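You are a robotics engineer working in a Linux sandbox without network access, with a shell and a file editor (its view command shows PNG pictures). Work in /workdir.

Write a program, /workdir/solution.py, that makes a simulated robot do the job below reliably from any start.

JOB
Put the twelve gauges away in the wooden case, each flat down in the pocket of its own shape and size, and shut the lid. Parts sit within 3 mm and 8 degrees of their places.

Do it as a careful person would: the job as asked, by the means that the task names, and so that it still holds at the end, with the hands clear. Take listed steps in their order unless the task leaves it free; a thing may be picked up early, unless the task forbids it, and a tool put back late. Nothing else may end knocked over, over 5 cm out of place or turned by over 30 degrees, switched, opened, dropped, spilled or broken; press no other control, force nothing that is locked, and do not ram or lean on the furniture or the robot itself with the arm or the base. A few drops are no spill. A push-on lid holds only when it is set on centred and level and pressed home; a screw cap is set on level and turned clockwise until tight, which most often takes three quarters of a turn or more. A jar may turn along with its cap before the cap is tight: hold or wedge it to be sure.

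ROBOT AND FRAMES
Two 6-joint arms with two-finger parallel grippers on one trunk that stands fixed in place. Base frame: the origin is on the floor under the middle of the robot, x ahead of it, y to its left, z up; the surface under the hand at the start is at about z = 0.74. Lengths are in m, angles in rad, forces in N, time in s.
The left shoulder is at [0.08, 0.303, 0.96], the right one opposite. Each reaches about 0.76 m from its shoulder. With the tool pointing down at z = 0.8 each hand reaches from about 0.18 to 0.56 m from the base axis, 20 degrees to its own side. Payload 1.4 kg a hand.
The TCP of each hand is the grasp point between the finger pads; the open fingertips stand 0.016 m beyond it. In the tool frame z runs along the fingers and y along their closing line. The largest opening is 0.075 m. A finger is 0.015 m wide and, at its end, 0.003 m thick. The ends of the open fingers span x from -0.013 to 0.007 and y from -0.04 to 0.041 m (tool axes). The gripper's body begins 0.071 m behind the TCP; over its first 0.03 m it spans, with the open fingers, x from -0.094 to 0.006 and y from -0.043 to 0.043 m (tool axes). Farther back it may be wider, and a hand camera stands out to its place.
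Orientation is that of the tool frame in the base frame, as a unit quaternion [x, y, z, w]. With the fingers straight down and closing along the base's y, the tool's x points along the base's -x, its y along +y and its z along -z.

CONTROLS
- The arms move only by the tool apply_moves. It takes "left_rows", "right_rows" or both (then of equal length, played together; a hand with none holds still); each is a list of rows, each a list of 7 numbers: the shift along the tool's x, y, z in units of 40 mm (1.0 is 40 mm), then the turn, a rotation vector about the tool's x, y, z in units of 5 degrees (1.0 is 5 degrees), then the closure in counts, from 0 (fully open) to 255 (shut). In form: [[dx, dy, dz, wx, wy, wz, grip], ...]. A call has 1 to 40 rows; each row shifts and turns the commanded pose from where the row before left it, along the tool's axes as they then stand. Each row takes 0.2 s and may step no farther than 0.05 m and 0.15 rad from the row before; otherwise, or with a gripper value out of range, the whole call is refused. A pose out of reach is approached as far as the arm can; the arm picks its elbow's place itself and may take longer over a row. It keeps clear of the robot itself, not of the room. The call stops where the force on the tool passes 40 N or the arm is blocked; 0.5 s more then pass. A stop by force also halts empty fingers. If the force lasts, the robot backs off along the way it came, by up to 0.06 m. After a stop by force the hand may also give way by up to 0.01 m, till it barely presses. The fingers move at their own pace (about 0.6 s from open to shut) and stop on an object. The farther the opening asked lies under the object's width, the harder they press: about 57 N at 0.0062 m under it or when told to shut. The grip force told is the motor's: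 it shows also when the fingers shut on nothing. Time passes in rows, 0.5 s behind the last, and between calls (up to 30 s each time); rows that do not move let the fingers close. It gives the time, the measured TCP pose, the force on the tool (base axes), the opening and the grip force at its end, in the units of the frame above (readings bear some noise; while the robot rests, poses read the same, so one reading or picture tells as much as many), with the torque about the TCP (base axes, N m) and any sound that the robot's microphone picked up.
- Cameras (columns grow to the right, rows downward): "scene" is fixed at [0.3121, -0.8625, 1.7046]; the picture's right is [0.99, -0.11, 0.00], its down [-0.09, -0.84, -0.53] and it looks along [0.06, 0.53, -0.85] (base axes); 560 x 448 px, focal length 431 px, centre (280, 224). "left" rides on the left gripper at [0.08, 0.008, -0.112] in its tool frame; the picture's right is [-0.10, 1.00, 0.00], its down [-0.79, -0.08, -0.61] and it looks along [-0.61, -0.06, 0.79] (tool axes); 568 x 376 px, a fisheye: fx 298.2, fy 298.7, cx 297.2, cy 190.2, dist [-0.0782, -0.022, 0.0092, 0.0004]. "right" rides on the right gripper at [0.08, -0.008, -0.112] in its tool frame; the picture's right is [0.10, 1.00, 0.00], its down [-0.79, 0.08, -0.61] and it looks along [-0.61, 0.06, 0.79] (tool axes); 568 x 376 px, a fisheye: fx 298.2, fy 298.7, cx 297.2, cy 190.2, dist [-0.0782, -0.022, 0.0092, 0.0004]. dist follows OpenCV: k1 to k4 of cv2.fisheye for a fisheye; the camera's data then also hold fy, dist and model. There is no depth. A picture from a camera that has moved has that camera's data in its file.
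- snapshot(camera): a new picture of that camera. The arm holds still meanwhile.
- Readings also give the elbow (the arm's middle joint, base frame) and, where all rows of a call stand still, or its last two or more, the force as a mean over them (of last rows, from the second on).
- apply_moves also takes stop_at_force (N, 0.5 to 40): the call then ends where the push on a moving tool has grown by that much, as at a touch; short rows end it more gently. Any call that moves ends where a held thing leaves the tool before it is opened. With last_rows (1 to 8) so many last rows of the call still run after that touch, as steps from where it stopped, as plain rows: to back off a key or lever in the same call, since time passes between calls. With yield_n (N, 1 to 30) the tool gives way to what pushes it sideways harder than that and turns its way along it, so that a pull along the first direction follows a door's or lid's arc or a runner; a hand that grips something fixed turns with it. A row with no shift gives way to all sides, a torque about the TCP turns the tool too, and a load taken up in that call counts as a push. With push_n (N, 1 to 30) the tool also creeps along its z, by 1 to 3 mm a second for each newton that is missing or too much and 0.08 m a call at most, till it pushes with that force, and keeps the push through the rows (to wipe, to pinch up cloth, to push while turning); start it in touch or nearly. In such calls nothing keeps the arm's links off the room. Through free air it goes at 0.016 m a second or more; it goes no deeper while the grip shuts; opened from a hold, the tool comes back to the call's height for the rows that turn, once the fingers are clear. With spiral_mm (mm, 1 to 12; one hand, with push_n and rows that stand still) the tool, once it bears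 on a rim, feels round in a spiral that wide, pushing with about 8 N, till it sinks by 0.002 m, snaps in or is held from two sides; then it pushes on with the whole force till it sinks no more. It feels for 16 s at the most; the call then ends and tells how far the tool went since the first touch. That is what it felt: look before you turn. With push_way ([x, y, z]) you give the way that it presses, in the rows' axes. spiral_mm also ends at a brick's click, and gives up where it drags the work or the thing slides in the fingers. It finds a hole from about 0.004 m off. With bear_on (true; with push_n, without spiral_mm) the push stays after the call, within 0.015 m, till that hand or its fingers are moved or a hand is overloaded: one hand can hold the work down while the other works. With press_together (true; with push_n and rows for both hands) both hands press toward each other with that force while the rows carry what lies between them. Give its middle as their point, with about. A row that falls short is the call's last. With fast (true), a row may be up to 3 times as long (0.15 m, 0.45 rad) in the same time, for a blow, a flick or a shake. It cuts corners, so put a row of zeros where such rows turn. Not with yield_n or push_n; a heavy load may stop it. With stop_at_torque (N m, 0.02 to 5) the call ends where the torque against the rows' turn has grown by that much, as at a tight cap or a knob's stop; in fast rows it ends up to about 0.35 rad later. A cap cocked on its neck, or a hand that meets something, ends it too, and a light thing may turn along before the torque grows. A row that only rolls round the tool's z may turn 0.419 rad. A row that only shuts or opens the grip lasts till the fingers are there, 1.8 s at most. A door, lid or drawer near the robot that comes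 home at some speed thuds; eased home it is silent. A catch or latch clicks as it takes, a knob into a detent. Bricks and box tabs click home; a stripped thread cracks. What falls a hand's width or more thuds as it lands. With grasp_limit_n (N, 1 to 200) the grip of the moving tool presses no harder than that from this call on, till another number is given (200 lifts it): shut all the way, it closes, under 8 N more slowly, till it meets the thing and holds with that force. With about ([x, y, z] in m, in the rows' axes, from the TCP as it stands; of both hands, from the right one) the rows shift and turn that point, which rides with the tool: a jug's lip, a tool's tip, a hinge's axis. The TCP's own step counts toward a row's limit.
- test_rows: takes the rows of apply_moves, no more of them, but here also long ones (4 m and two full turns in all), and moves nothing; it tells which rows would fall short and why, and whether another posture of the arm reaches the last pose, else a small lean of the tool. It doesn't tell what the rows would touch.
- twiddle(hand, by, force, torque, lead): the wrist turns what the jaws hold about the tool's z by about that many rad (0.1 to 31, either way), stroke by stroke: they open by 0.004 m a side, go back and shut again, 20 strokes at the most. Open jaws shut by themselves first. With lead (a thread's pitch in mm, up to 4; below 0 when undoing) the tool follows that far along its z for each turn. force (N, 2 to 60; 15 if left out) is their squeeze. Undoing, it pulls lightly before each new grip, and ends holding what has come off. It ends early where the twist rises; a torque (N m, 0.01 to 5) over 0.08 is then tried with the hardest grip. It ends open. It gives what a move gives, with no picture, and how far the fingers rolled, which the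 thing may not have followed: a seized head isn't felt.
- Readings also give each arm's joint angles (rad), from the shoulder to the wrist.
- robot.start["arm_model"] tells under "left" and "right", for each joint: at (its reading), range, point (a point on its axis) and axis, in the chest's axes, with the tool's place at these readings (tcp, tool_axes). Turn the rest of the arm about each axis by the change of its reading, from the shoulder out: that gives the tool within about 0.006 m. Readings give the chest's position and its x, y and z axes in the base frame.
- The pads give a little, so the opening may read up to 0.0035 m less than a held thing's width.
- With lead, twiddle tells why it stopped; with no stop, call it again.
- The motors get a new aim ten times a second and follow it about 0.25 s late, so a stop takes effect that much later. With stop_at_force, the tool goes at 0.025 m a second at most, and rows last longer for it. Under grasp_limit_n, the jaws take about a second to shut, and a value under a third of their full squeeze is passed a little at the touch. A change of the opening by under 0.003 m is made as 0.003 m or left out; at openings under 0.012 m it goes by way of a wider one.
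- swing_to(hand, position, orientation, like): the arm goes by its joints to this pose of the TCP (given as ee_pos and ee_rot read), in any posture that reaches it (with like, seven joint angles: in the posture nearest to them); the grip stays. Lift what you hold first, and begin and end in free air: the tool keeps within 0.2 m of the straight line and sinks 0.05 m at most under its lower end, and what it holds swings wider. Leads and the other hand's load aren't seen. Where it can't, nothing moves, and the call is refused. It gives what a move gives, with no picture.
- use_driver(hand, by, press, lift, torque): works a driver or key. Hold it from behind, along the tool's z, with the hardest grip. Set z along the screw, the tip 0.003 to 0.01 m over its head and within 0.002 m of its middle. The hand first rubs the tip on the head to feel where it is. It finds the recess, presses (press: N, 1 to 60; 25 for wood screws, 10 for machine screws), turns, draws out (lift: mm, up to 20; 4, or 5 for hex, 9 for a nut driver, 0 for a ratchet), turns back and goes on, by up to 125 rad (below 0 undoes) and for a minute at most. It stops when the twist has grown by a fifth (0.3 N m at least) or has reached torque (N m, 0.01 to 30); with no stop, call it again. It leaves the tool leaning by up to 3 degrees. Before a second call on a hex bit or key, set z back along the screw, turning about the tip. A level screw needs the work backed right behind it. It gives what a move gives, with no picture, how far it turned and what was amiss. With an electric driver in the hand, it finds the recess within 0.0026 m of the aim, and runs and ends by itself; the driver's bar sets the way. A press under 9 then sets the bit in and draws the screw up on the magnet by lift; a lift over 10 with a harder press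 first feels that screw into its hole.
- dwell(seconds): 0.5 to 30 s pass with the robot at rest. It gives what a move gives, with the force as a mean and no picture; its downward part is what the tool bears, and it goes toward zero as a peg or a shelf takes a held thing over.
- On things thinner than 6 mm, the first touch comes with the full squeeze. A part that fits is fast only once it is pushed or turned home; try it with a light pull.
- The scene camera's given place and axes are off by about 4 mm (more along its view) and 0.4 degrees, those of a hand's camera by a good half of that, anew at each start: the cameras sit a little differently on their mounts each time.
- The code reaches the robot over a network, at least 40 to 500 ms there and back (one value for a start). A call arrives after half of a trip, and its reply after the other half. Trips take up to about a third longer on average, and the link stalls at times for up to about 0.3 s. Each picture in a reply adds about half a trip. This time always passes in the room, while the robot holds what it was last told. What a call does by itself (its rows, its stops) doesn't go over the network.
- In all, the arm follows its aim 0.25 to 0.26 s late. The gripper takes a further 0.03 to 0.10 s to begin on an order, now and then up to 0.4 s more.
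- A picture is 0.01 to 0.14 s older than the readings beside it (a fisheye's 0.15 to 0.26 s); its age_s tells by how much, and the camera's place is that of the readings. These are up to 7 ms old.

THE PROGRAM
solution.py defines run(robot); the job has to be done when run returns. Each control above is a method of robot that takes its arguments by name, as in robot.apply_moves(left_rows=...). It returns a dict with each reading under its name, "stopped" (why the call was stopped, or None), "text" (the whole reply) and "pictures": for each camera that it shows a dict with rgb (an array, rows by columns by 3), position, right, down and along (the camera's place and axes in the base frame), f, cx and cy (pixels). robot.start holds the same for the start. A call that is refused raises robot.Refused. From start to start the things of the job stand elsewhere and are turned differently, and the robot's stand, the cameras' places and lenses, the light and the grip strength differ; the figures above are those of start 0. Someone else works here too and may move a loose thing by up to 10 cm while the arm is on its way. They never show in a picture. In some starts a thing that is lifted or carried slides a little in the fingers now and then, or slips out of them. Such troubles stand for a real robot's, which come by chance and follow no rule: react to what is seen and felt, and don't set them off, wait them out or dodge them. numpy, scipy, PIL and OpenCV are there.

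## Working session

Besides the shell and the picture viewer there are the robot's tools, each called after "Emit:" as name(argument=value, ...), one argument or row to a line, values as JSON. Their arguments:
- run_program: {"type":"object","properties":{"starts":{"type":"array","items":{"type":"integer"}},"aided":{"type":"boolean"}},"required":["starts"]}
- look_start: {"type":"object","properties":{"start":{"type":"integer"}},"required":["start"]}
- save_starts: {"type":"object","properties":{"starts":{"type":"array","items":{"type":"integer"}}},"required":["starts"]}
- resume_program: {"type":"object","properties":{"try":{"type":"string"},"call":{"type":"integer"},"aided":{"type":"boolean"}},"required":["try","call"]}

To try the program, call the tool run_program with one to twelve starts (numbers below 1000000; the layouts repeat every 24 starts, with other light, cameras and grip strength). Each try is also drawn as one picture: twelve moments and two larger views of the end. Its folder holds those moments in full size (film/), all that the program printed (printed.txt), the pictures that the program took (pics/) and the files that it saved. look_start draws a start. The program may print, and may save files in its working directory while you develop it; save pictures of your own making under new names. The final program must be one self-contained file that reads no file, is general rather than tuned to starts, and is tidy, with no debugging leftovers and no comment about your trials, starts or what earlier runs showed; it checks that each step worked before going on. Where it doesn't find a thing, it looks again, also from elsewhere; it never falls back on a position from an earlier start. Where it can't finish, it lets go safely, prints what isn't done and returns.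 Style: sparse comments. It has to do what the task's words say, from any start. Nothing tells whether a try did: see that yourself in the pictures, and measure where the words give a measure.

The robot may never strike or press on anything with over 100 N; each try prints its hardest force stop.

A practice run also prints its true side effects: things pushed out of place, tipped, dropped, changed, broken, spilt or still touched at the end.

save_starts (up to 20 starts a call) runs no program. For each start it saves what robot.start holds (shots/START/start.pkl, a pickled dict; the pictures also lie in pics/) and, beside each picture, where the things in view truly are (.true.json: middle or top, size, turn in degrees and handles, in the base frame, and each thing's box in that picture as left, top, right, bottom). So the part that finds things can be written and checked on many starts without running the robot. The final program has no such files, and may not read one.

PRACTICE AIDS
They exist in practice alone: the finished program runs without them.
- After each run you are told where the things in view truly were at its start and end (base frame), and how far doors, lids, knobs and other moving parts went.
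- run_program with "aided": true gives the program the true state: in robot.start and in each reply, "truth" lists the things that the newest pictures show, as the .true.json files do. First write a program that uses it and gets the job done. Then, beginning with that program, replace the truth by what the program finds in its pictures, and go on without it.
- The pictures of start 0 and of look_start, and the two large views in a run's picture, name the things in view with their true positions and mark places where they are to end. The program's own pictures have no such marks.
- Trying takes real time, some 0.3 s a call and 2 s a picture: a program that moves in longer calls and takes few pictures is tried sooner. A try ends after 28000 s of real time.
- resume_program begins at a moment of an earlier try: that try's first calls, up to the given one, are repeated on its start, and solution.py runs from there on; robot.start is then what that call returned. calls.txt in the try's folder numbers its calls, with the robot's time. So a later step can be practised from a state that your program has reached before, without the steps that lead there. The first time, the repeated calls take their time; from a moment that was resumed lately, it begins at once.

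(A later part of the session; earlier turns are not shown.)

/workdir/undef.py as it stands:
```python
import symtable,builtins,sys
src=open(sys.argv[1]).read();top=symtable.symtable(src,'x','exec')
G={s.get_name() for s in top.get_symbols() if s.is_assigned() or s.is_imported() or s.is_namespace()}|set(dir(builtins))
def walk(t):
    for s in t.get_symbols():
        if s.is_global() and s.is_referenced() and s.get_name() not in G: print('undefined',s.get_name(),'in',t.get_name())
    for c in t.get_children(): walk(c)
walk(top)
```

Emit:
run_program(
  starts=[119,167,191,159,183,207,155,145,146,147,148,150],
  aided=true,
)

```text
start 119: the program ran to its end; ended at 1057 s after 478 calls; force stops 0; side effects: none; picture: runs/025_start119/film.png
truly, at the start (base frame, m): gauge case middle [0.455, -0.088, 0.756], turned -89.0 degrees; long gauge block middle [0.627, 0.39, 0.752], turned 13.0 degrees; medium gauge block middle [0.737, -0.168, 0.752], turned 10.0 degrees; short gauge block middle [0.334, 0.168, 0.752], turned 44.0 degrees; vee block middle [0.46, -0.392, 0.754], turned 77.0 degrees; large ring gauge middle [0.626, -0.409, 0.752], turned 137.0 degrees; medium ring gauge middle [0.434, 0.277, 0.752], turned 117.0 degrees; small ring gauge middle [0.407, -0.545, 0.752], turned 49.0 degrees; hexagon gauge middle [0.391, 0.406, 0.752], turned -152.0 degrees; angle gauge middle [0.356, -0.4, 0.752], turned 69.0 degrees; large master sphere middle [0.531, 0.195, 0.773], turned 154.0 degrees; medium master sphere middle [0.719, 0.113, 0.757], turned 117.0 degrees; small master sphere middle [0.553, 0.37, 0.754], turned 140.0 degrees; sphere rest middle [0.541, 0.209, 0.746], turned -106.0 degrees; gauge case lid middle [0.626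, -0.084, 0.863], turned to 112.0 degrees (shut 0.0, open 112.0)
truly, at the end (base frame, m): gauge case middle [0.431, -0.08, 0.756], turned -98.0 degrees; long gauge block middle [0.379, 0.037, 0.772], turned -98.0 degrees; medium gauge block middle [0.366, -0.048, 0.772], turned 82.0 degrees; short gauge block middle [0.358, -0.115, 0.772], turned 82.0 degrees; vee block middle [0.351, -0.186, 0.774], turned -98.0 degrees; large ring gauge middle [0.441, 0.032, 0.772], turned -171.0 degrees; medium ring gauge middle [0.43, -0.054, 0.772], turned -41.0 degrees; small ring gauge middle [0.419, -0.125, 0.772], turned -125.0 degrees; hexagon gauge middle [0.415, -0.195, 0.772], turned 142.0 degrees; angle gauge middle [0.48, -0.203, 0.772], turned -98.0 degrees; large master sphere middle [0.515, 0.021, 0.78], turned 25.0 degrees; medium master sphere middle [0.505, -0.054, 0.778], turned -55.0 degrees; small master sphere middle [0.493, -0.124, 0.776], turned -176.0 degrees; gauge case lid middle [0.43, -0.08, 0.798], turned to -0.0 degrees (shut 0.0, open 112.0); sphere rest middle [0.541, 0.209, 0.746], turned -106.0 degrees
truly, parts that move: gauge case lid turns from 0 (shut) to 112 (open) degrees: 112 at the start, -0 to 112 on the way, -0 at the end
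All twelve gauges are in their pockets and the lid is shut.

start 167: the program ran to its end; ended at 1061 s after 505 calls; force stops 0; side effects: none; picture: runs/025_start167/film.png
truly, at the start (base frame, m): gauge case middle [0.455, -0.088, 0.756], turned -89.0 degrees; long gauge block middle [0.627, 0.39, 0.752], turned 13.0 degrees; medium gauge block middle [0.737, -0.168, 0.752], turned 10.0 degrees; short gauge block middle [0.334, 0.168, 0.752], turned 44.0 degrees; vee block middle [0.46, -0.393, 0.754], turned 77.0 degrees; large ring gauge middle [0.625, -0.41, 0.752], turned 137.0 degrees; medium ring gauge middle [0.434, 0.277, 0.752], turned 117.0 degrees; small ring gauge middle [0.407, -0.545, 0.752], turned 49.0 degrees; hexagon gauge middle [0.391, 0.406, 0.752], turned -152.0 degrees; angle gauge middle [0.356, -0.4, 0.752], turned 69.0 degrees; large master sphere middle [0.532, 0.195, 0.773], turned 154.0 degrees; medium master sphere middle [0.719, 0.113, 0.757], turned 117.0 degrees; small master sphere middle [0.553, 0.369, 0.754], turned 140.0 degrees; gauge case lid middle [0.626, -0.085, 0.863], turned to 112.0 degrees (shut 0.0, open 112.0); sphere rest middle [0.541, 0.209, 0.746], turned -106.0 degrees
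truly, at the end (base frame, m): gauge case middle [0.433, -0.079, 0.756], turned -98.0 degrees; long gauge block middle [0.38, 0.038, 0.772], turned -98.0 degrees; medium gauge block middle [0.369, -0.048, 0.772], turned 82.0 degrees; short gauge block middle [0.36, -0.114, 0.772], turned 82.0 degrees; vee block middle [0.354, -0.186, 0.774], turned -98.0 degrees; large ring gauge middle [0.443, 0.033, 0.772], turned -171.0 degrees; medium ring gauge middle [0.432, -0.052, 0.772], turned -41.0 degrees; small ring gauge middle [0.421, -0.124, 0.772], turned -124.0 degrees; hexagon gauge middle [0.417, -0.193, 0.772], turned 142.0 degrees; angle gauge middle [0.483, -0.202, 0.772], turned -98.0 degrees; large master sphere middle [0.517, 0.023, 0.78], turned 25.0 degrees; medium master sphere middle [0.505, -0.051, 0.778], turned -53.0 degrees; small master sphere middle [0.496, -0.123, 0.776], turned 168.0 degrees; gauge case lid middle [0.432, -0.079, 0.798], turned to -0.0 degrees (shut 0.0, open 112.0); sphere rest middle [0.541, 0.209, 0.746], turned -106.0 degrees
truly, parts that move: gauge case lid turns from 0 (shut) to 112 (open) degrees: 112 at the start, -0 to 112 on the way, -0 at the end
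All twelve gauges are in their pockets and the lid is shut.

start 191: the program ran to its end; ended at 1230 s after 494 calls; force stops 0; side effects: none; picture: runs/025_start191/film.png
truly, at the start (base frame, m): gauge case middle [0.455, -0.088, 0.756], turned -89.0 degrees; long gauge block middle [0.627, 0.39, 0.752], turned 13.0 degrees; medium gauge block middle [0.737, -0.168, 0.752], turned 10.0 degrees; short gauge block middle [0.334, 0.168, 0.752], turned 44.0 degrees; vee block middle [0.46, -0.393, 0.754], turned 77.0 degrees; large ring gauge middle [0.625, -0.41, 0.752], turned 137.0 degrees; medium ring gauge middle [0.434, 0.277, 0.752], turned 117.0 degrees; small ring gauge middle [0.407, -0.545, 0.752], turned 49.0 degrees; hexagon gauge middle [0.391, 0.406, 0.752], turned -152.0 degrees; angle gauge middle [0.356, -0.4, 0.752], turned 69.0 degrees; large master sphere middle [0.532, 0.195, 0.773], turned 154.0 degrees; medium master sphere middle [0.719, 0.113, 0.757], turned 117.0 degrees; small master sphere middle [0.553, 0.369, 0.754], turned 140.0 degrees; sphere rest middle [0.541, 0.209, 0.746], turned -106.0 degrees; gauge case lid middle [0.626, -0.085, 0.863], turned to 112.0 degrees (shut 0.0, open 112.0)
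truly, at the end (base frame, m): gauge case middle [0.435, -0.08, 0.756], turned -97.0 degrees; long gauge block middle [0.38, 0.035, 0.772], turned -97.0 degrees; medium gauge block middle [0.369, -0.05, 0.772], turned 83.0 degrees; short gauge block middle [0.362, -0.117, 0.772], turned 83.0 degrees; vee block middle [0.357, -0.188, 0.774], turned -96.0 degrees; large ring gauge middle [0.444, 0.032, 0.772], turned -170.0 degrees; medium ring gauge middle [0.433, -0.054, 0.772], turned 170.0 degrees; small ring gauge middle [0.424, -0.125, 0.772], turned -123.0 degrees; hexagon gauge middle [0.421, -0.196, 0.772], turned 143.0 degrees; angle gauge middle [0.486, -0.204, 0.772], turned -97.0 degrees; large master sphere middle [0.515, 0.023, 0.78], turned 32.0 degrees; medium master sphere middle [0.506, -0.054, 0.778], turned -47.0 degrees; small master sphere middle [0.498, -0.124, 0.776], turned 172.0 degrees; gauge case lid middle [0.434, -0.08, 0.798], turned to -0.0 degrees (shut 0.0, open 112.0); sphere rest middle [0.541, 0.209, 0.746], turned -106.0 degrees
truly, parts that move: gauge case lid turns from 0 (shut) to 112 (open) degrees: 112 at the start, -0 to 112 on the way, -0 at the end
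All twelve gauges are in their pockets and the lid is shut.

start 159: the program ran to its end; ended at 1168 s after 544 calls; force stops 0; side effects: none; picture: runs/025_start159/film.png
truly, at the start (base frame, m): gauge case middle [0.54, -0.149, 0.756], turned -76.0 degrees; long gauge block middle [0.341, 0.07, 0.752], turned 133.0 degrees; medium gauge block middle [0.558, -0.44, 0.752], turned 180.0 degrees; short gauge block middle [0.499, 0.255, 0.752], turned -19.0 degrees; vee block middle [0.334, -0.105, 0.754], turned 23.0 degrees; large ring gauge middle [0.337, -0.511, 0.752], turned 161.0 degrees; medium ring gauge middle [0.336, -0.022, 0.752], turned 21.0 degrees; small ring gauge middle [0.53, -0.56, 0.752], turned -108.0 degrees; hexagon gauge middle [0.354, 0.181, 0.752], turned -66.0 degrees; angle gauge middle [0.349, -0.257, 0.752], turned -150.0 degrees; large master sphere middle [0.64, 0.297, 0.761], turned 75.0 degrees; medium master sphere middle [0.737, 0.174, 0.757], turned 121.0 degrees; small master sphere middle [0.479, 0.081, 0.754], turned -96.0 degrees; sphere rest middle [0.58, 0.166, 0.746], turned -90.0 degrees; gauge case lid middle [0.706, -0.109, 0.863], turned to 112.0 degrees (shut 0.0, open 112.0)
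truly, at the end (base frame, m): gauge case middle [0.56, -0.163, 0.756], turned -88.0 degrees; long gauge block middle [0.49, -0.057, 0.772], turned 92.0 degrees; medium gauge block middle [0.492, -0.143, 0.772], turned 92.0 degrees; short gauge block middle [0.494, -0.21, 0.772], turned -88.0 degrees; vee block middle [0.5, -0.281, 0.774], turned 92.0 degrees; large ring gauge middle [0.552, -0.051, 0.772], turned -17.0 degrees; medium ring gauge middle [0.555, -0.137, 0.772], turned 98.0 degrees; small ring gauge middle [0.557, -0.21, 0.772], turned 138.0 degrees; hexagon gauge middle [0.564, -0.279, 0.772], turned -149.0 degrees; angle gauge middle [0.63, -0.277, 0.772], turned -88.0 degrees; large master sphere middle [0.626, -0.049, 0.78], turned 48.0 degrees; medium master sphere middle [0.626, -0.126, 0.778], turned 163.0 degrees; small master sphere middle [0.631, -0.197, 0.776], turned -122.0 degrees; gauge case lid middle [0.56, -0.163, 0.798], turned to -0.0 degrees (shut 0.0, open 112.0)
truly, parts that move: gauge case lid turns from 0 (shut) to 112 (open) degrees: 112 at the start, -0 to 112 on the way, -0 at the end
All twelve gauges are in their pockets and the lid is shut.

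start 183: the program ran to its end; ended at 1152 s after 497 calls; force stops 0; side effects: none; picture: runs/025_start183/film.png
truly, at the start (base frame, m): gauge case middle [0.54, -0.149, 0.756], turned -76.0 degrees; long gauge block middle [0.341, 0.07, 0.752], turned 133.0 degrees; medium gauge block middle [0.558, -0.44, 0.752], turned 180.0 degrees; short gauge block middle [0.499, 0.255, 0.752], turned -19.0 degrees; vee block middle [0.334, -0.105, 0.754], turned 23.0 degrees; large ring gauge middle [0.337, -0.511, 0.752], turned 161.0 degrees; medium ring gauge middle [0.336, -0.022, 0.752], turned 21.0 degrees; small ring gauge middle [0.53, -0.56, 0.752], turned -108.0 degrees; hexagon gauge middle [0.354, 0.181, 0.752], turned -66.0 degrees; angle gauge middle [0.349, -0.257, 0.752], turned -150.0 degrees; large master sphere middle [0.64, 0.297, 0.761], turned 75.0 degrees; medium master sphere middle [0.737, 0.174, 0.757], turned 121.0 degrees; small master sphere middle [0.479, 0.081, 0.754], turned -96.0 degrees; display unit middle [0.467, 0.712, 0.762], turned -94.0 degrees; gauge case lid middle [0.706, -0.109, 0.863], turned to 112.0 degrees (shut 0.0, open 112.0); test ball middle [0.541, 0.712, 0.764], turned -90.0 degrees
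truly, at the end (base frame, m): gauge case middle [0.566, -0.164, 0.756], turned -87.0 degrees; long gauge block middle [0.494, -0.059, 0.772], turned -88.0 degrees; medium gauge block middle [0.497, -0.145, 0.772], turned 93.0 degrees; short gauge block middle [0.501, -0.212, 0.772], turned 93.0 degrees; vee block middle [0.508, -0.282, 0.774], turned -87.0 degrees; large ring gauge middle [0.556, -0.052, 0.772], turned 133.0 degrees; medium ring gauge middle [0.561, -0.138, 0.772], turned 99.0 degrees; small ring gauge middle [0.564, -0.21, 0.772], turned 135.0 degrees; hexagon gauge middle [0.572, -0.28, 0.772], turned -147.0 degrees; angle gauge middle [0.638, -0.276, 0.772], turned -87.0 degrees; large master sphere middle [0.63, -0.047, 0.78], turned 44.0 degrees; medium master sphere middle [0.634, -0.125, 0.778], turned 33.0 degrees; small master sphere middle [0.636, -0.197, 0.776], turned -123.0 degrees; gauge case lid middle [0.566, -0.164, 0.798], turned to -0.0 degrees (shut 0.0, open 112.0)
truly, parts that move: gauge case lid turns from 0 (shut) to 112 (open) degrees: 112 at the start, -0 to 112 on the way, -0 at the end
All twelve gauges are in their pockets and the lid is shut.

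start 207: the program ran to its end; ended at 1277 s after 556 calls; force stops 0; side effects: none; picture: runs/025_start207/film.png
truly, at the start (base frame, m): gauge case middle [0.54, -0.149, 0.756], turned -76.0 degrees; long gauge block middle [0.341, 0.07, 0.752], turned 133.0 degrees; medium gauge block middle [0.558, -0.44, 0.752], turned 180.0 degrees; short gauge block middle [0.499, 0.255, 0.752], turned -19.0 degrees; vee block middle [0.334, -0.105, 0.754], turned 23.0 degrees; large ring gauge middle [0.337, -0.511, 0.752], turned 161.0 degrees; medium ring gauge middle [0.336, -0.022, 0.752], turned 21.0 degrees; small ring gauge middle [0.53, -0.56, 0.752], turned -108.0 degrees; hexagon gauge middle [0.354, 0.181, 0.752], turned -66.0 degrees; angle gauge middle [0.349, -0.257, 0.752], turned -150.0 degrees; large master sphere middle [0.64, 0.297, 0.761], turned 75.0 degrees; medium master sphere middle [0.737, 0.174, 0.757], turned 121.0 degrees; small master sphere middle [0.479, 0.081, 0.754], turned -96.0 degrees; sphere rest middle [0.58, 0.166, 0.746], turned -90.0 degrees; gauge case lid middle [0.706, -0.109, 0.863], turned to 112.0 degrees (shut 0.0, open 112.0)
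truly, at the end (base frame, m): gauge case middle [0.567, -0.158, 0.756], turned -86.0 degrees; long gauge block middle [0.492, -0.054, 0.772], turned -87.0 degrees; medium gauge block middle [0.497, -0.14, 0.772], turned 94.0 degrees; short gauge block middle [0.502, -0.207, 0.772], turned -86.0 degrees; vee block middle [0.51, -0.277, 0.774], turned -86.0 degrees; large ring gauge middle [0.555, -0.046, 0.772], turned -1.0 degrees; medium ring gauge middle [0.56, -0.132, 0.772], turned 100.0 degrees; small ring gauge middle [0.565, -0.204, 0.772], turned 136.0 degrees; hexagon gauge middle [0.574, -0.273, 0.772], turned -147.0 degrees; angle gauge middle [0.641, -0.269, 0.772], turned -86.0 degrees; large master sphere middle [0.628, -0.04, 0.78], turned 50.0 degrees; medium master sphere middle [0.634, -0.117, 0.778], turned 82.0 degrees; small master sphere middle [0.638, -0.189, 0.776], turned -137.0 degrees; gauge case lid middle [0.566, -0.158, 0.798], turned to -0.0 degrees (shut 0.0, open 112.0)
truly, parts that move: gauge case lid turns from 0 (shut) to 112 (open) degrees: 112 at the start, -0 to 112 on the way, -0 at the end
All twelve gauges are in their pockets and the lid is shut.

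start 155: the program ran to its end; ended at 1033 s after 460 calls; force stops 0; side effects: none; picture: runs/025_start155/film.png
truly, at the start (base frame, m): gauge case middle [0.381, -0.102, 0.756], turned -83.0 degrees; long gauge block middle [0.289, 0.244, 0.752], turned 114.0 degrees; medium gauge block middle [0.348, -0.336, 0.752], turned 51.0 degrees; short gauge block middle [0.408, 0.12, 0.752], turned -175.0 degrees; vee block middle [0.404, -0.443, 0.754], turned 32.0 degrees; large ring gauge middle [0.672, -0.369, 0.752], turned -88.0 degrees; medium ring gauge middle [0.416, 0.233, 0.752], turned 53.0 degrees; small ring gauge middle [0.582, -0.152, 0.752], turned 16.0 degrees; hexagon gauge middle [0.636, 0.286, 0.752], turned 178.0 degrees; angle gauge middle [0.274, -0.393, 0.752], turned -93.0 degrees; large master sphere middle [0.294, 0.128, 0.761], turned -74.0 degrees; medium master sphere middle [0.616, 0.034, 0.757], turned -153.0 degrees; small master sphere middle [0.476, 0.338, 0.754], turned -72.0 degrees; sphere rest middle [0.53, 0.216, 0.746], turned -90.0 degrees; gauge case lid middle [0.551, -0.082, 0.863], turned to 112.0 degrees (shut 0.0, open 112.0)
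truly, at the end (base frame, m): gauge case middle [0.381, -0.102, 0.756], turned -83.0 degrees; long gauge block middle [0.301, -0.003, 0.772], turned 97.0 degrees; medium gauge block middle [0.31, -0.088, 0.772], turned 96.0 degrees; short gauge block middle [0.319, -0.154, 0.772], turned 97.0 degrees; vee block middle [0.331, -0.224, 0.774], turned 97.0 degrees; large ring gauge middle [0.363, 0.009, 0.772], turned -36.0 degrees; medium ring gauge middle [0.373, -0.077, 0.772], turned -75.0 degrees; small ring gauge middle [0.382, -0.148, 0.772], turned 142.0 degrees; hexagon gauge middle [0.395, -0.217, 0.772], turned 97.0 degrees; angle gauge middle [0.461, -0.208, 0.772], turned -83.0 degrees; large master sphere middle [0.436, 0.017, 0.78], turned -157.0 degrees; medium master sphere middle [0.444, -0.057, 0.778], turned 114.0 degrees; small master sphere middle [0.454, -0.13, 0.776], turned 119.0 degrees; gauge case lid middle [0.38, -0.102, 0.798], turned to -0.0 degrees (shut 0.0, open 112.0); sphere rest middle [0.53, 0.216, 0.746], turned -90.0 degrees
truly, parts that move: gauge case lid turns from 0 (shut) to 112 (open) degrees: 112 at the start, -0 to 112 on the way, -0 at the end
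All twelve gauges are in their pockets and the lid is shut.

start 145: the program ran to its end; ended at 1093 s after 492 calls; force stops 0; side effects: none; picture: runs/025_start145/film.png
truly, at the start (base frame, m): gauge case middle [0.462, 0.073, 0.756], turned -90.0 degrees; long gauge block middle [0.311, 0.181, 0.752], turned 41.0 degrees; medium gauge block middle [0.563, -0.139, 0.752], turned -25.0 degrees; short gauge block middle [0.509, 0.52, 0.752], turned 86.0 degrees; vee block middle [0.389, -0.206, 0.754], turned -105.0 degrees; large ring gauge middle [0.455, -0.334, 0.752], turned -34.0 degrees; medium ring gauge middle [0.372, 0.332, 0.752], turned -133.0 degrees; small ring gauge middle [0.364, -0.376, 0.752], turned -15.0 degrees; hexagon gauge middle [0.507, 0.286, 0.752], turned -163.0 degrees; angle gauge middle [0.33, -0.161, 0.752], turned -67.0 degrees; large master sphere middle [0.345, 0.479, 0.761], turned -143.0 degrees; medium master sphere middle [0.657, 0.231, 0.766], turned -83.0 degrees; small master sphere middle [0.487, 0.37, 0.754], turned 88.0 degrees; sphere rest middle [0.642, 0.291, 0.746], turned -76.0 degrees
truly, at the end (base frame, m): gauge case middle [0.462, 0.073, 0.756], turned -90.0 degrees; long gauge block middle [0.394, 0.181, 0.772], turned -90.0 degrees; medium gauge block middle [0.394, 0.095, 0.772], turned -90.0 degrees; short gauge block middle [0.393, 0.028, 0.772], turned 89.0 degrees; vee block middle [0.397, -0.042, 0.774], turned -91.0 degrees; large ring gauge middle [0.458, 0.185, 0.772], turned -87.0 degrees; medium ring gauge middle [0.457, 0.099, 0.772], turned 137.0 degrees; small ring gauge middle [0.457, 0.028, 0.772], turned -60.0 degrees; hexagon gauge middle [0.461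, -0.043, 0.772], turned -150.0 degrees; angle gauge middle [0.528, -0.044, 0.772], turned -90.0 degrees; large master sphere middle [0.53, 0.185, 0.78], turned 82.0 degrees; medium master sphere middle [0.529, 0.109, 0.778], turned 174.0 degrees; small master sphere middle [0.53, 0.037, 0.776], turned -34.0 degrees; gauge case lid middle [0.461, 0.073, 0.798], turned to -0.0 degrees (shut 0.0, open 112.0)
truly, parts that move: gauge case lid turns from 0 (shut) to 112 (open) degrees: 112 at the start, -0 to 112 on the way, -0 at the end
All twelve gauges are in their pockets and the lid is shut.

start 146: the program ran to its end; ended at 1782 s after 729 calls; force stops 0; side effects: none; picture: runs/025_start146/film.png
truly, at the start (base frame, m): gauge case middle [0.575, -0.075, 0.756], turned -171.0 degrees; long gauge block middle [0.326, -0.007, 0.752], turned 119.0 degrees; medium gauge block middle [0.394, -0.381, 0.752], turned 61.0 degrees; short gauge block middle [0.365, 0.097, 0.752], turned 157.0 degrees; vee block middle [0.365, -0.259, 0.754], turned -147.0 degrees; large ring gauge middle [0.483, -0.266, 0.752], turned -101.0 degrees; medium ring gauge middle [0.314, 0.315, 0.752], turned 52.0 degrees; small ring gauge middle [0.451, -0.557, 0.752], turned 95.0 degrees; hexagon gauge middle [0.278, 0.212, 0.752], turned 106.0 degrees; angle gauge middle [0.324, -0.09, 0.752], turned 75.0 degrees; large master sphere middle [0.558, 0.322, 0.761], turned 140.0 degrees; medium master sphere middle [0.42, 0.376, 0.757], turned 36.0 degrees; small master sphere middle [0.665, 0.114, 0.754], turned 130.0 degrees; sphere rest middle [0.48, 0.216, 0.746], turned -90.0 degrees; gauge case lid middle [0.6, -0.244, 0.863], turned to 112.0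 degrees (shut 0.0, open 112.0)
truly, at the end (base frame, m): gauge case middle [0.575, -0.075, 0.756], turned -173.0 degrees; long gauge block middle [0.673, 0.006, 0.772], turned 7.0 degrees; medium gauge block middle [0.589, -0.004, 0.772], turned 7.0 degrees; short gauge block middle [0.522, -0.012, 0.772], turned -173.0 degrees; vee block middle [0.453, -0.026, 0.774], turned 7.0 degrees; large ring gauge middle [0.685, -0.056, 0.772], turned -154.0 degrees; medium ring gauge middle [0.6, -0.066, 0.772], turned -15.0 degrees; small ring gauge middle [0.529, -0.075, 0.772], turned 177.0 degrees; hexagon gauge middle [0.46, -0.089, 0.772], turned 127.0 degrees; angle gauge middle [0.468, -0.155, 0.772], turned -174.0 degrees; large master sphere middle [0.695, -0.128, 0.78], turned 78.0 degrees; medium master sphere middle [0.62, -0.139, 0.778], turned -67.0 degrees; small master sphere middle [0.547, -0.146, 0.776], turned 121.0 degrees; sphere rest middle [0.48, 0.216, 0.746], turned -90.0 degrees
truly, parts that move: gauge case lid turns from 0 (shut) to 112 (open) degrees: 112 at the start, -0 to 112 on the way, -0 at the end
All twelve gauges are in their pockets and the lid is shut.

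start 147: the program ran to its end; ended at 1500 s after 594 calls; force stops 0; side effects: none; picture: runs/025_start147/film.png
truly, at the start (base frame, m): gauge case middle [0.352, -0.049, 0.756], turned -89.0 degrees; long gauge block middle [0.59, 0.149, 0.752], turned 25.0 degrees; medium gauge block middle [0.37, -0.3, 0.752], turned 118.0 degrees; short gauge block middle [0.404, 0.297, 0.752], turned -103.0 degrees; vee block middle [0.232, -0.315, 0.754], turned -23.0 degrees; large ring gauge middle [0.307, -0.45, 0.752], turned 23.0 degrees; medium ring gauge middle [0.245, 0.419, 0.752], turned -122.0 degrees; small ring gauge middle [0.405, -0.392, 0.752], turned 177.0 degrees; hexagon gauge middle [0.255, 0.233, 0.752], turned -79.0 degrees; angle gauge middle [0.533, -0.154, 0.752], turned -163.0 degrees; large master sphere middle [0.401, 0.207, 0.761], turned 21.0 degrees; medium master sphere middle [0.521, 0.08, 0.757], turned 104.0 degrees; small master sphere middle [0.522, 0.15, 0.754], turned 57.0 degrees; sphere rest middle [0.48, 0.266, 0.746], turned -90.0 degrees; gauge case lid middle [0.523, -0.047, 0.863], turned to 112.0 degrees (shut 0.0, open 112.0)
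truly, at the end (base frame, m): gauge case middle [0.352, -0.049, 0.756], turned -89.0 degrees; long gauge block middle [0.283, 0.058, 0.772], turned 91.0 degrees; medium gauge block middle [0.284, -0.028, 0.772], turned -89.0 degrees; short gauge block middle [0.284, -0.094, 0.772], turned -89.0 degrees; vee block middle [0.289, -0.166, 0.774], turned 91.0 degrees; large ring gauge middle [0.346, 0.064, 0.772], turned 174.0 degrees; medium ring gauge middle [0.348, -0.023, 0.772], turned -176.0 degrees; small ring gauge middle [0.348, -0.095, 0.772], turned -108.0 degrees; hexagon gauge middle [0.354, -0.165, 0.772], turned 151.0 degrees; angle gauge middle [0.42, -0.163, 0.772], turned -89.0 degrees; large master sphere middle [0.42, 0.064, 0.78], turned -84.0 degrees; medium master sphere middle [0.419, -0.011, 0.778], turned 37.0 degrees; small master sphere middle [0.421, -0.084, 0.776], turned -167.0 degrees; sphere rest middle [0.48, 0.266, 0.746], turned -90.0 degrees; gauge case lid middle [0.352, -0.049, 0.798], turned to -0.0 degrees (shut 0.0, open 112.0)
truly, parts that move: gauge case lid turns from 0 (shut) to 112 (open) degrees: 112 at the start, -0 to 112 on the way, -0 at the end
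All twelve gauges are in their pockets and the lid is shut.

start 148: the program ran to its end; ended at 1175 s after 539 calls; force stops 0; side effects: none; picture: runs/025_start148/film.png
truly, at the start (base frame, m): gauge case middle [0.547, -0.07, 0.756], turned 177.0 degrees; long gauge block middle [0.364, 0.267, 0.752], turned -45.0 degrees; medium gauge block middle [0.319, -0.096, 0.752], turned 10.0 degrees; short gauge block middle [0.469, 0.221, 0.752], turned -94.0 degrees; vee block middle [0.371, -0.353, 0.754], turned 35.0 degrees; large ring gauge middle [0.67, -0.278, 0.752], turned -140.0 degrees; medium ring gauge middle [0.316, 0.178, 0.752], turned -27.0 degrees; small ring gauge middle [0.461, -0.291, 0.752], turned -172.0 degrees; hexagon gauge middle [0.574, 0.19, 0.752], turned 164.0 degrees; angle gauge middle [0.549, -0.347, 0.752], turned -133.0 degrees; large master sphere middle [0.657, 0.148, 0.761], turned 65.0 degrees; medium master sphere middle [0.418, 0.45, 0.757], turned 179.0 degrees; small master sphere middle [0.423, 0.16, 0.754], turned -37.0 degrees; gauge case lid middle [0.538, -0.241, 0.863], turned to 112.0 degrees (shut 0.0, open 112.0); sphere rest middle [0.58, 0.316, 0.746], turned -90.0 degrees
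truly, at the end (base frame, m): gauge case middle [0.547, -0.07, 0.756], turned 177.0 degrees; long gauge block middle [0.659, -0.009, 0.772], turned -4.0 degrees; medium gauge block middle [0.573, -0.003, 0.772], turned -4.0 degrees; short gauge block middle [0.506, 0.0, 0.772], turned -3.0 degrees; vee block middle [0.435, 0.0, 0.774], turned 177.0 degrees; large ring gauge middle [0.659, -0.071, 0.772], turned -114.0 degrees; medium ring gauge middle [0.574, -0.067, 0.772], turned 165.0 degrees; small ring gauge middle [0.502, -0.062, 0.772], turned 50.0 degrees; hexagon gauge middle [0.432, -0.064, 0.772], turned 117.0 degrees; angle gauge middle [0.427, -0.129, 0.772], turned 177.0 degrees; large master sphere middle [0.654, -0.144, 0.78], turned 5.0 degrees; medium master sphere middle [0.579, -0.139, 0.778], turned 98.0 degrees; small master sphere middle [0.506, -0.136, 0.776], turned 20.0 degrees; sphere rest middle [0.58, 0.316, 0.746], turned -90.0 degrees
truly, parts that move: gauge case lid turns from 0 (shut) to 112 (open) degrees: 112 at the start, -0 to 112 on the way, -0 at the end
All twelve gauges are in their pockets and the lid is shut.

start 150: the program ran to its end; ended at 1121 s after 480 calls; force stops 0; side effects: none; picture: runs/025_start150/film.png
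truly, at the start (base frame, m): gauge case middle [0.395, 0.063, 0.756], turned -99.0 degrees; long gauge block middle [0.42, 0.317, 0.752], turned 89.0 degrees; medium gauge block middle [0.45, -0.315, 0.752], turned 85.0 degrees; short gauge block middle [0.299, 0.558, 0.752], turned 132.0 degrees; vee block middle [0.251, -0.246, 0.754], turned -178.0 degrees; large ring gauge middle [0.575, -0.106, 0.752], turned 171.0 degrees; medium ring gauge middle [0.527, 0.497, 0.752], turned 4.0 degrees; small ring gauge middle [0.338, -0.297, 0.752], turned 28.0 degrees; hexagon gauge middle [0.283, 0.43, 0.752], turned -128.0 degrees; angle gauge middle [0.271, -0.172, 0.752], turned 41.0 degrees; large master sphere middle [0.349, 0.452, 0.761], turned 92.0 degrees; medium master sphere middle [0.43, 0.507, 0.757], turned 116.0 degrees; small master sphere middle [0.59, 0.374, 0.754], turned -64.0 degrees; sphere rest middle [0.48, 0.366, 0.746], turned -90.0 degrees
truly, at the end (base frame, m): gauge case middle [0.395, 0.062, 0.756], turned -99.0 degrees; long gauge block middle [0.343, 0.18, 0.772], turned 81.0 degrees; medium gauge block middle [0.33, 0.095, 0.772], turned 81.0 degrees; short gauge block middle [0.32, 0.028, 0.772], turned 81.0 degrees; vee block middle [0.313, -0.043, 0.774], turned -99.0 degrees; large ring gauge middle [0.407, 0.173, 0.772], turned -108.0 degrees; medium ring gauge middle [0.393, 0.089, 0.772], turned 170.0 degrees; small ring gauge middle [0.383, 0.018, 0.772], turned 140.0 degrees; hexagon gauge middle [0.377, -0.052, 0.772], turned 81.0 degrees; angle gauge middle [0.443, -0.062, 0.772], turned -98.0 degrees; large master sphere middle [0.477, 0.163, 0.78], turned -51.0 degrees; medium master sphere middle [0.468, 0.088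, 0.778], turned -28.0 degrees; small master sphere middle [0.456, 0.017, 0.776], turned 47.0 degrees; sphere rest middle [0.48, 0.366, 0.746], turned -90.0 degrees; gauge case lid middle [0.394, 0.062, 0.798], turned to -0.0 degrees (shut 0.0, open 112.0)
truly, parts that move: gauge case lid turns from 0 (shut) to 112 (open) degrees: 112 at the start, -0 to 112 on the way, -0 at the end
All twelve gauges are in their pockets and the lid is shut.
```

```bash
cd /workdir; cp -r src src_ctx11b; for s in 119 167 191 159 183 207 155 145 146 147 148 150; do echo "--- $s"; grep -h "TROUBLE\|STOPPED.*blocked\|TEXT\|REFUSED\|== slide" runs/025_start$s/log.txt | sed 's/stopped in row//; s/; the comm[a-z ]*//; s/<lambda>>stow>transfer>//' | tr -s ' ' | cut -c1-130; done; sed -n 130,262p src/h_case.py
```

```text
--- 119
 12.6 == slide right [152. -64. -2.4] 6 3 expect [ -0.8 -20.3 -190.1] goal [ -0.4 -20. -200. ]
 155.3 TROUBLE the medium gauge block is not where it was @prepare>clear_the_way>transfer>pick>take
 206.2 TROUBLE 8 (right hand): the held thing left the tool@prepare>clear_the_way>transfer>set_down>lower>approach>send
--- 167
 21.2 == slide right [152. -64. -2.4] 6 3 expect [ -0.8 -20.3 -190.2] goal [ -0.4 -20. -200. ]
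 110.3 TEXT heard: thud
 114.1 TROUBLE 6 (right hand): the held thing left the tool@prepare>clear_the_way>swing>stroke>lead>follow>send
--- 191
 70.2 == slide right [152. -64. -2.4] 6 3 expect [ -0.8 -20.3 -190.2] goal [ -0.4 -20. -200. ]
 397.5 TROUBLE the angle gauge is not where it was @pick>take
1050.6 TROUBLE the large master sphere is not to be seen @pick>take
--- 159
 21.6 == slide right [152. -64. -3.5] 0 3 expect [ -8.7 -17.7 -208. ] goal [ 0. -0. -400.]
 61.4 == slide right [-108. -93. -2.8] 6 4 expect [ 7.4 31.1 -199.3] goal [ 10. 25.5 -230.2]
 117.6 == slide right [152. -64. -2.4] 6 2 expect [ 12. -14. -53.8] goal [ 11.6 -13.5 -51.9]
 142.2 STOPPED call 65 7 (right hand): the arm was blocked
 146.5 STOPPED call 67 11 (right hand): the arm was blocked
 202.1 TROUBLE 7 (right hand): the held thing left the tool@set_down>carry_to>go>travel>send
 304.0 == slide right [152. -64. -2.4] 6 4 expect [ -0.9 26. 247.9] goal [ -6.8 11.7 411.9]
 937.9 TROUBLE the short gauge block is not where it was @pick>take
--- 183
 14.3 == slide right [152. -64. -3.5] 0 3 expect [ -8.7 -17.7 -208. ] goal [ 0. 0. -400.]
 56.0 == slide right [-108. -93. -2.8] 6 4 expect [ 7.6 31.2 -198.5] goal [ 9.5 27.1 -221.7]
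 103.2 == slide right [152. -64. -2.4] 6 2 expect [ 13.3 -12.2 -55.3] goal [ 11.3 -10.3 -46.8]
 128.1 STOPPED call 55 7 (right hand): the arm was blocked
 257.2 == slide right [152. -64. -3.5] 0 4 expect [ 10.2 23.7 274.3] goal [ 5.6 3.2 406.7]
--- 207
 14.6 == slide right [152. -64. -3.5] 0 3 expect [ -8.7 -17.7 -208. ] goal [ 0. 0. -400.]
 55.2 == slide right [-108. -93. -2.8] 6 4 expect [ 7.2 31.1 -200.2] goal [ 9.4 26.4 -226.2]
 117.3 == slide right [152. -64. -2.4] 6 2 expect [ 10.2 -13.5 -76.8] goal [ 8.5 -11.2 -64. ]
 142.8 STOPPED call 65 7 (right hand): the arm was blocked
 148.8 STOPPED call 68 5 (right hand): the arm was blocked
 173.3 TROUBLE the case has not come any nearer to its goal @prepare>stroke
 360.8 == slide right [152. -64. -2.4] 6 5 expect [ -4. 32.5 303.6] goal [ -8. 17.3 431.1]
--- 155
 779.9 TROUBLE the grip on the medium master sphere is not its width @pick>take
--- 145
 663.0 TROUBLE the large ring gauge is not to be seen @pick>take
1078.1 TEXT heard: thud
--- 146
 482.1 == slide right [152. -64. -2.4] 6 6 expect [ 58.5 17.7 223.3] goal [ 64.6 25.6 199.8]
 526.1 == slide right [-108. -93. -0.7] 38 1 expect [ 6.7 6.8 -15. ] goal [ 10.3 7.2 -35.4]
 555.9 TROUBLE the case has not come any nearer to its goal @prepare>stroke
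 702.8 == slide left [152. -64. -2.8] 6 6 expect [ -57.3 -3. -229.7] goal [ -58.8 -3. -235.4]
 740.4 STOPPED call 283 10 (left hand): the arm was blocked
 745.5 STOPPED call 285 13 (left hand): the arm was blocked
 749.9 STOPPED call 287 10 (left hand): the arm was blocked
 754.4 STOPPED call 289 10 (left hand): the arm was blocked
--- 147
 437.3 TROUBLE the medium ring gauge is not where it was @pick>take
 819.4 TROUBLE the long gauge block does not go into its pocket @insert
 850.0 TEXT left hand out of reach, approached as far as the arm can: row 4 (row 4: the arm can't take that pose from this posture
 851.1 TROUBLE out of reach @recover>set_down>let_go>slide>follow>send
--- 148
--- 150


def halfway(a, b, share):
    return flat(*(a + share * (b - a))[:3, 3], yaw_of(a) + share * wrap(yaw_of(b) - yaw_of(a)))


def gap_to_case(cases, thing, pose):
    rim = carry(pose, loop(thing.outline, 0.01, 0.03)[:, :3])
    return Solid(np.eye(4), CASE_BOX).distance(carry(inv(cases), rim)).min(-1)


def dragged(case, goal, centre, handle):
    """Poses, a centimetre apart, through which a handle takes the case with no more twist than a grip bears."""
    lever = handle - centre
    twisting = np.array([lever[1], -lever[0], GYRATION])
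    limit, twisting = GRIP_LEVER / norm(twisting), unit(twisting)
    poses = [case @ shift(*centre)]
    for _ in range(18):
        wanted = unit(to_vector(inv(poses[-1]) @ goal @ shift(*centre))[[0, 1, 5]] * [1, 1, GYRATION])
        twist = wanted @ twisting
        borne = np.clip(twist, -limit, limit)
        x, y, turn = 0.01 * (borne * twisting + np.sqrt(1 - borne ** 2) * unit(wanted - twist * twisting))
        poses.append(poses[-1] @ flat(x, y, 0, turn / GYRATION))
    return np.array(poses) @ shift(*-centre)


class Slider:
    """Slides the open case, pinched between its outside and the wall of an empty pocket."""

    def __init__(self, hands):
        self.hands, self.scene, self.belief = hands, hands.scene, hands.belief
        self.failures = 0

    def handles(self):
        """The frame of each pinch, its width and its risk."""
        for gauge in self.scene.unseated:
            outline = pocket_outline(gauge)
            for corner, normal, length in zip(outline, normals_of(outline), norm(np.roll(outline, -1, 0) - outline)):
                width = np.abs(normal) @ CASE_BOX[1][:2] - normal @ corner
                if np.abs(normal).max() > 0.999 and normal[1] < 0.5 and width < 0.035:
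                    middle = gauge.pocket + normal * (normal @ (corner - gauge.pocket) + width / 2)
                    yield flat(*middle, 0, np.arctan2(-normal[0], normal[1])), width, 2.0 * (length < 0.03)

    def fits(self, poses):
        """Whether the case may stand at these poses."""
        fine = inset(self.scene.table, carry(poses, corners(*CASE_BOX))).min(-1) > -0.03
        for gauge, pose in self.scene.lying.items():
            fine &= gap_to_case(poses, gauge, pose) > min(0.01, gap_to_case(self.scene.case, gauge, pose))
        return fine

    def posture(self, frame, width, poses):
        """The cost, the arm and the tool's pose on the case that suit a stroke best."""
        yaw, tilt = grid([0, np.pi], np.arange(-4, 8) * 0.11)
        holds = frame @ aim(yaw, tilt)
        holds = up(-0.0105 - carry(holds, FINGERTIP)[..., 2].min(1)) @ holds
        costs = (tilt / 0.5) ** 2 + RANDOM.uniform(0, 3 * self.failures, (2, 1))
        for pose in poses[[0, len(poses) // 2, -1]]:
            solids = [Solid(up(-0.02) @ pose, CASE_BOX), *self.scene.solids(case=pose)[1:]]
            costs += [pose_costs(arm, pose @ holds, up(0.03) @ pose @ holds, solids, width + 0.016) / 3
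                      for arm in self.hands.arms]
        side, index = np.unravel_index(costs.argmin(), costs.shape)
        return costs.min(), self.hands.arms[side], holds[index]

    def loads(self, handle):
        """How much of the weight the hand takes, how much is left on the table, and where that bears."""
        seated = list(self.scene.seated)
        lift = min(2 + 0.4 * sum(gauge.weight for gauge in seated), 8)
        weights = np.array([CASE_WEIGHT, -lift] + [gauge.weight for gauge in seated])
        places = raised([CASE_BALANCE, handle[:2, 3]] + [gauge.pocket for gauge in seated], 0)
        return lift, weights.sum(), weights @ places / weights.sum()

    def plan(self, goal):
        scene, options = self.scene, []
        for frame, width, risk in self.handles():
            poses = dragged(scene.case, goal, self.loads(frame)[2], frame[:3, 3])
            gains = displacement(scene.case, goal) - displacement(poses, goal) - 0.002 * np.arange(len(poses))
            gains[1:] *= np.cumprod(self.fits(poses[1:]))
            for last in range(gains.argmax(), 0, -3):
                cost, arm, hold = self.posture(frame, width, poses[:last + 1])
                if cost < np.inf:
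                    options.append((gains[last] * np.exp(-0.1 * (cost + risk)), arm, hold, width, poses[1:last + 1]))
        if not options:
            raise Trouble("the case cannot be slid any nearer to its goal")
        return max(options, key=lambda option: option[0])[1:]

    def drag(self, arm, tools, lift, weight):
        """Lead the tool through poses, pulling harder for as long as it lags."""
        force, width = 0.8 * weight * unit((tools[0] - arm.pose)[:3, 3] * [1, 1, 0]), arm.opening
        index = stops = 0
        for _ in range(len(tools) + 10):
            arm.exert(force + lift * UP)
            try:
                arm.follow([arm.solve(tools[index])], 0.1)
            except Trouble:
                stops += 1
            lag = (tools[index] - arm.pose)[:3, 3] * [1, 1, 0]
            log('  drag', index, force, (tools[index] - arm.pose)[:3, 3] * 1e3, to_vector(inv(tools[index]) @ arm.pose)[3:] * 1e3, arm.opening)
            if stops > 3 or abs(arm.opening - width) > 0.004 or index == len(tools) - 1 and norm(lag) < 0.007:
                return
            force += WRIST_SPRING * lag * min(1, 0.012 / norm(lag))
            force *= min(1, 26 / norm(force))
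            index = min(index + (norm(lag) < 0.02), len(tools) - 1)

    def stroke(self, goal):
        scene, hands = self.scene, self.hands
        arm, hold, width, path = self.plan(goal)
        path = inv(scene.case) @ path
        log('== slide', arm.name, carry(hold, PINCH[None])[0] * 1e3, '%.0f' % np.degrees(lean_of(hold)), len(path), 'expect', to_vector(path[-1])[[0, 1, 5]] * 1e3, 'goal', to_vector(inv(scene.case) @ goal)[[0, 1, 5]] * 1e3)
        self.failures += 1
        arm.asked_opening = width + 0.016
        hands.go(arm, up(0.035) @ scene.case @ hold)
        scene.look(arm.name)
        hands.close_in(arm, lambda: scene.case @ hold, UP, lambda picture: None)
        arm.jaws(0)
        if abs(arm.opening - width) > 0.004:
            raise Trouble("the grip has missed the case")
        start, hold = scene.case, inv(scene.case) @ arm.pose
        try:
            self.drag(arm, start @ path @ hold, *self.loads(hold)[:2])
        finally:
            arm.exert()
            arm.hold_here()
            turned = rot(2, yaw_of(arm.pose @ inv(hold)))
            self.belief.value["case"] = shift(*(arm.pose - turned @ hold)[:2, 3], RIM) @ turned
            self.belief.loosen("case", on_table(0.01, 0.08))
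            arm.jaws(width + 0.014)
            arm.slide(up(0.035) @ arm.pose, 0.2)
            for camera in ("scene", arm.name):
                scene.look(camera)
        log('  moved', to_vector(inv(start) @ scene.case)[[0, 1, 5]] * 1e3)
        if displacement(scene.case, goal) > displacement(start, goal) - 0.002:
            raise Trouble("the case has not come any nearer to its goal")
        self.failures = 0
```

```bash
cd /workdir && diff -r src src_ctx11b && echo same; python3 final.py; python3 undef.py solution.py; wc solution.py; grep -n -i "truth\|debug\|open(\|pickle\|imwrite\|\.save" solution.py | head -20
```

```text
same
unused {'TO_FELT', 'run'}
2688 lines; long: []
  2687  15105 130576 solution.py
```

```bash
cd /workdir && grep -n "#" solution.py | head -80; grep -n "print(" solution.py | head -40
```

```text
22:# ---------------------------------------------------------------- frames
114:# ---------------------------------------------------------------- the things
205:# ---------------------------------------------------------------- kinematics
267:# ---------------------------------------------------------------- clearance
279:# x, distance from the pad, z, radius
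355:        # The robot guards its own body by the joints' readings, not by their true angles.
372:# ---------------------------------------------------------------- estimation
374:# Mean and spread, in mrad, of the terms by which a joint's true angle differs from its reading.
381:# Mean and spread of the shift and tilt by which an arm's base stands off its nominal place.
419:            # The tool's place reads true in one posture, so there the base makes up for the joints' offsets.
518:# ---------------------------------------------------------------- pictures
521:# z, back edge and thickness of a finger at its sections
616:# ---------------------------------------------------------------- edge models
617:# A row holds a piece's middle, half its span, the colour step from its left to its right (zero: any) and a weight.
753:# ---------------------------------------------------------------- fitting
878:# ---------------------------------------------------------------- recognising gauges
1038:# ---------------------------------------------------------------- what is where
1429:# ---------------------------------------------------------------- moving an arm
1675:# ---------------------------------------------------------------- handling gauges
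1686:    # Tilt and bank in degrees; millimetres by which the grasp is shallower than usual, off the middle, and lower.
2105:# ---------------------------------------------------------------- the lid
2222:# ---------------------------------------------------------------- sliding the case
2364:# ---------------------------------------------------------------- the job
2369:# A fit on a useless picture can end in a numerical error, and is then tried again like any other step.
2683:        print("Giving up:", trouble)
2687:    print("Not done: " + "; ".join(undone) if undone else "All twelve gauges are in their pockets and the lid is shut.")
```

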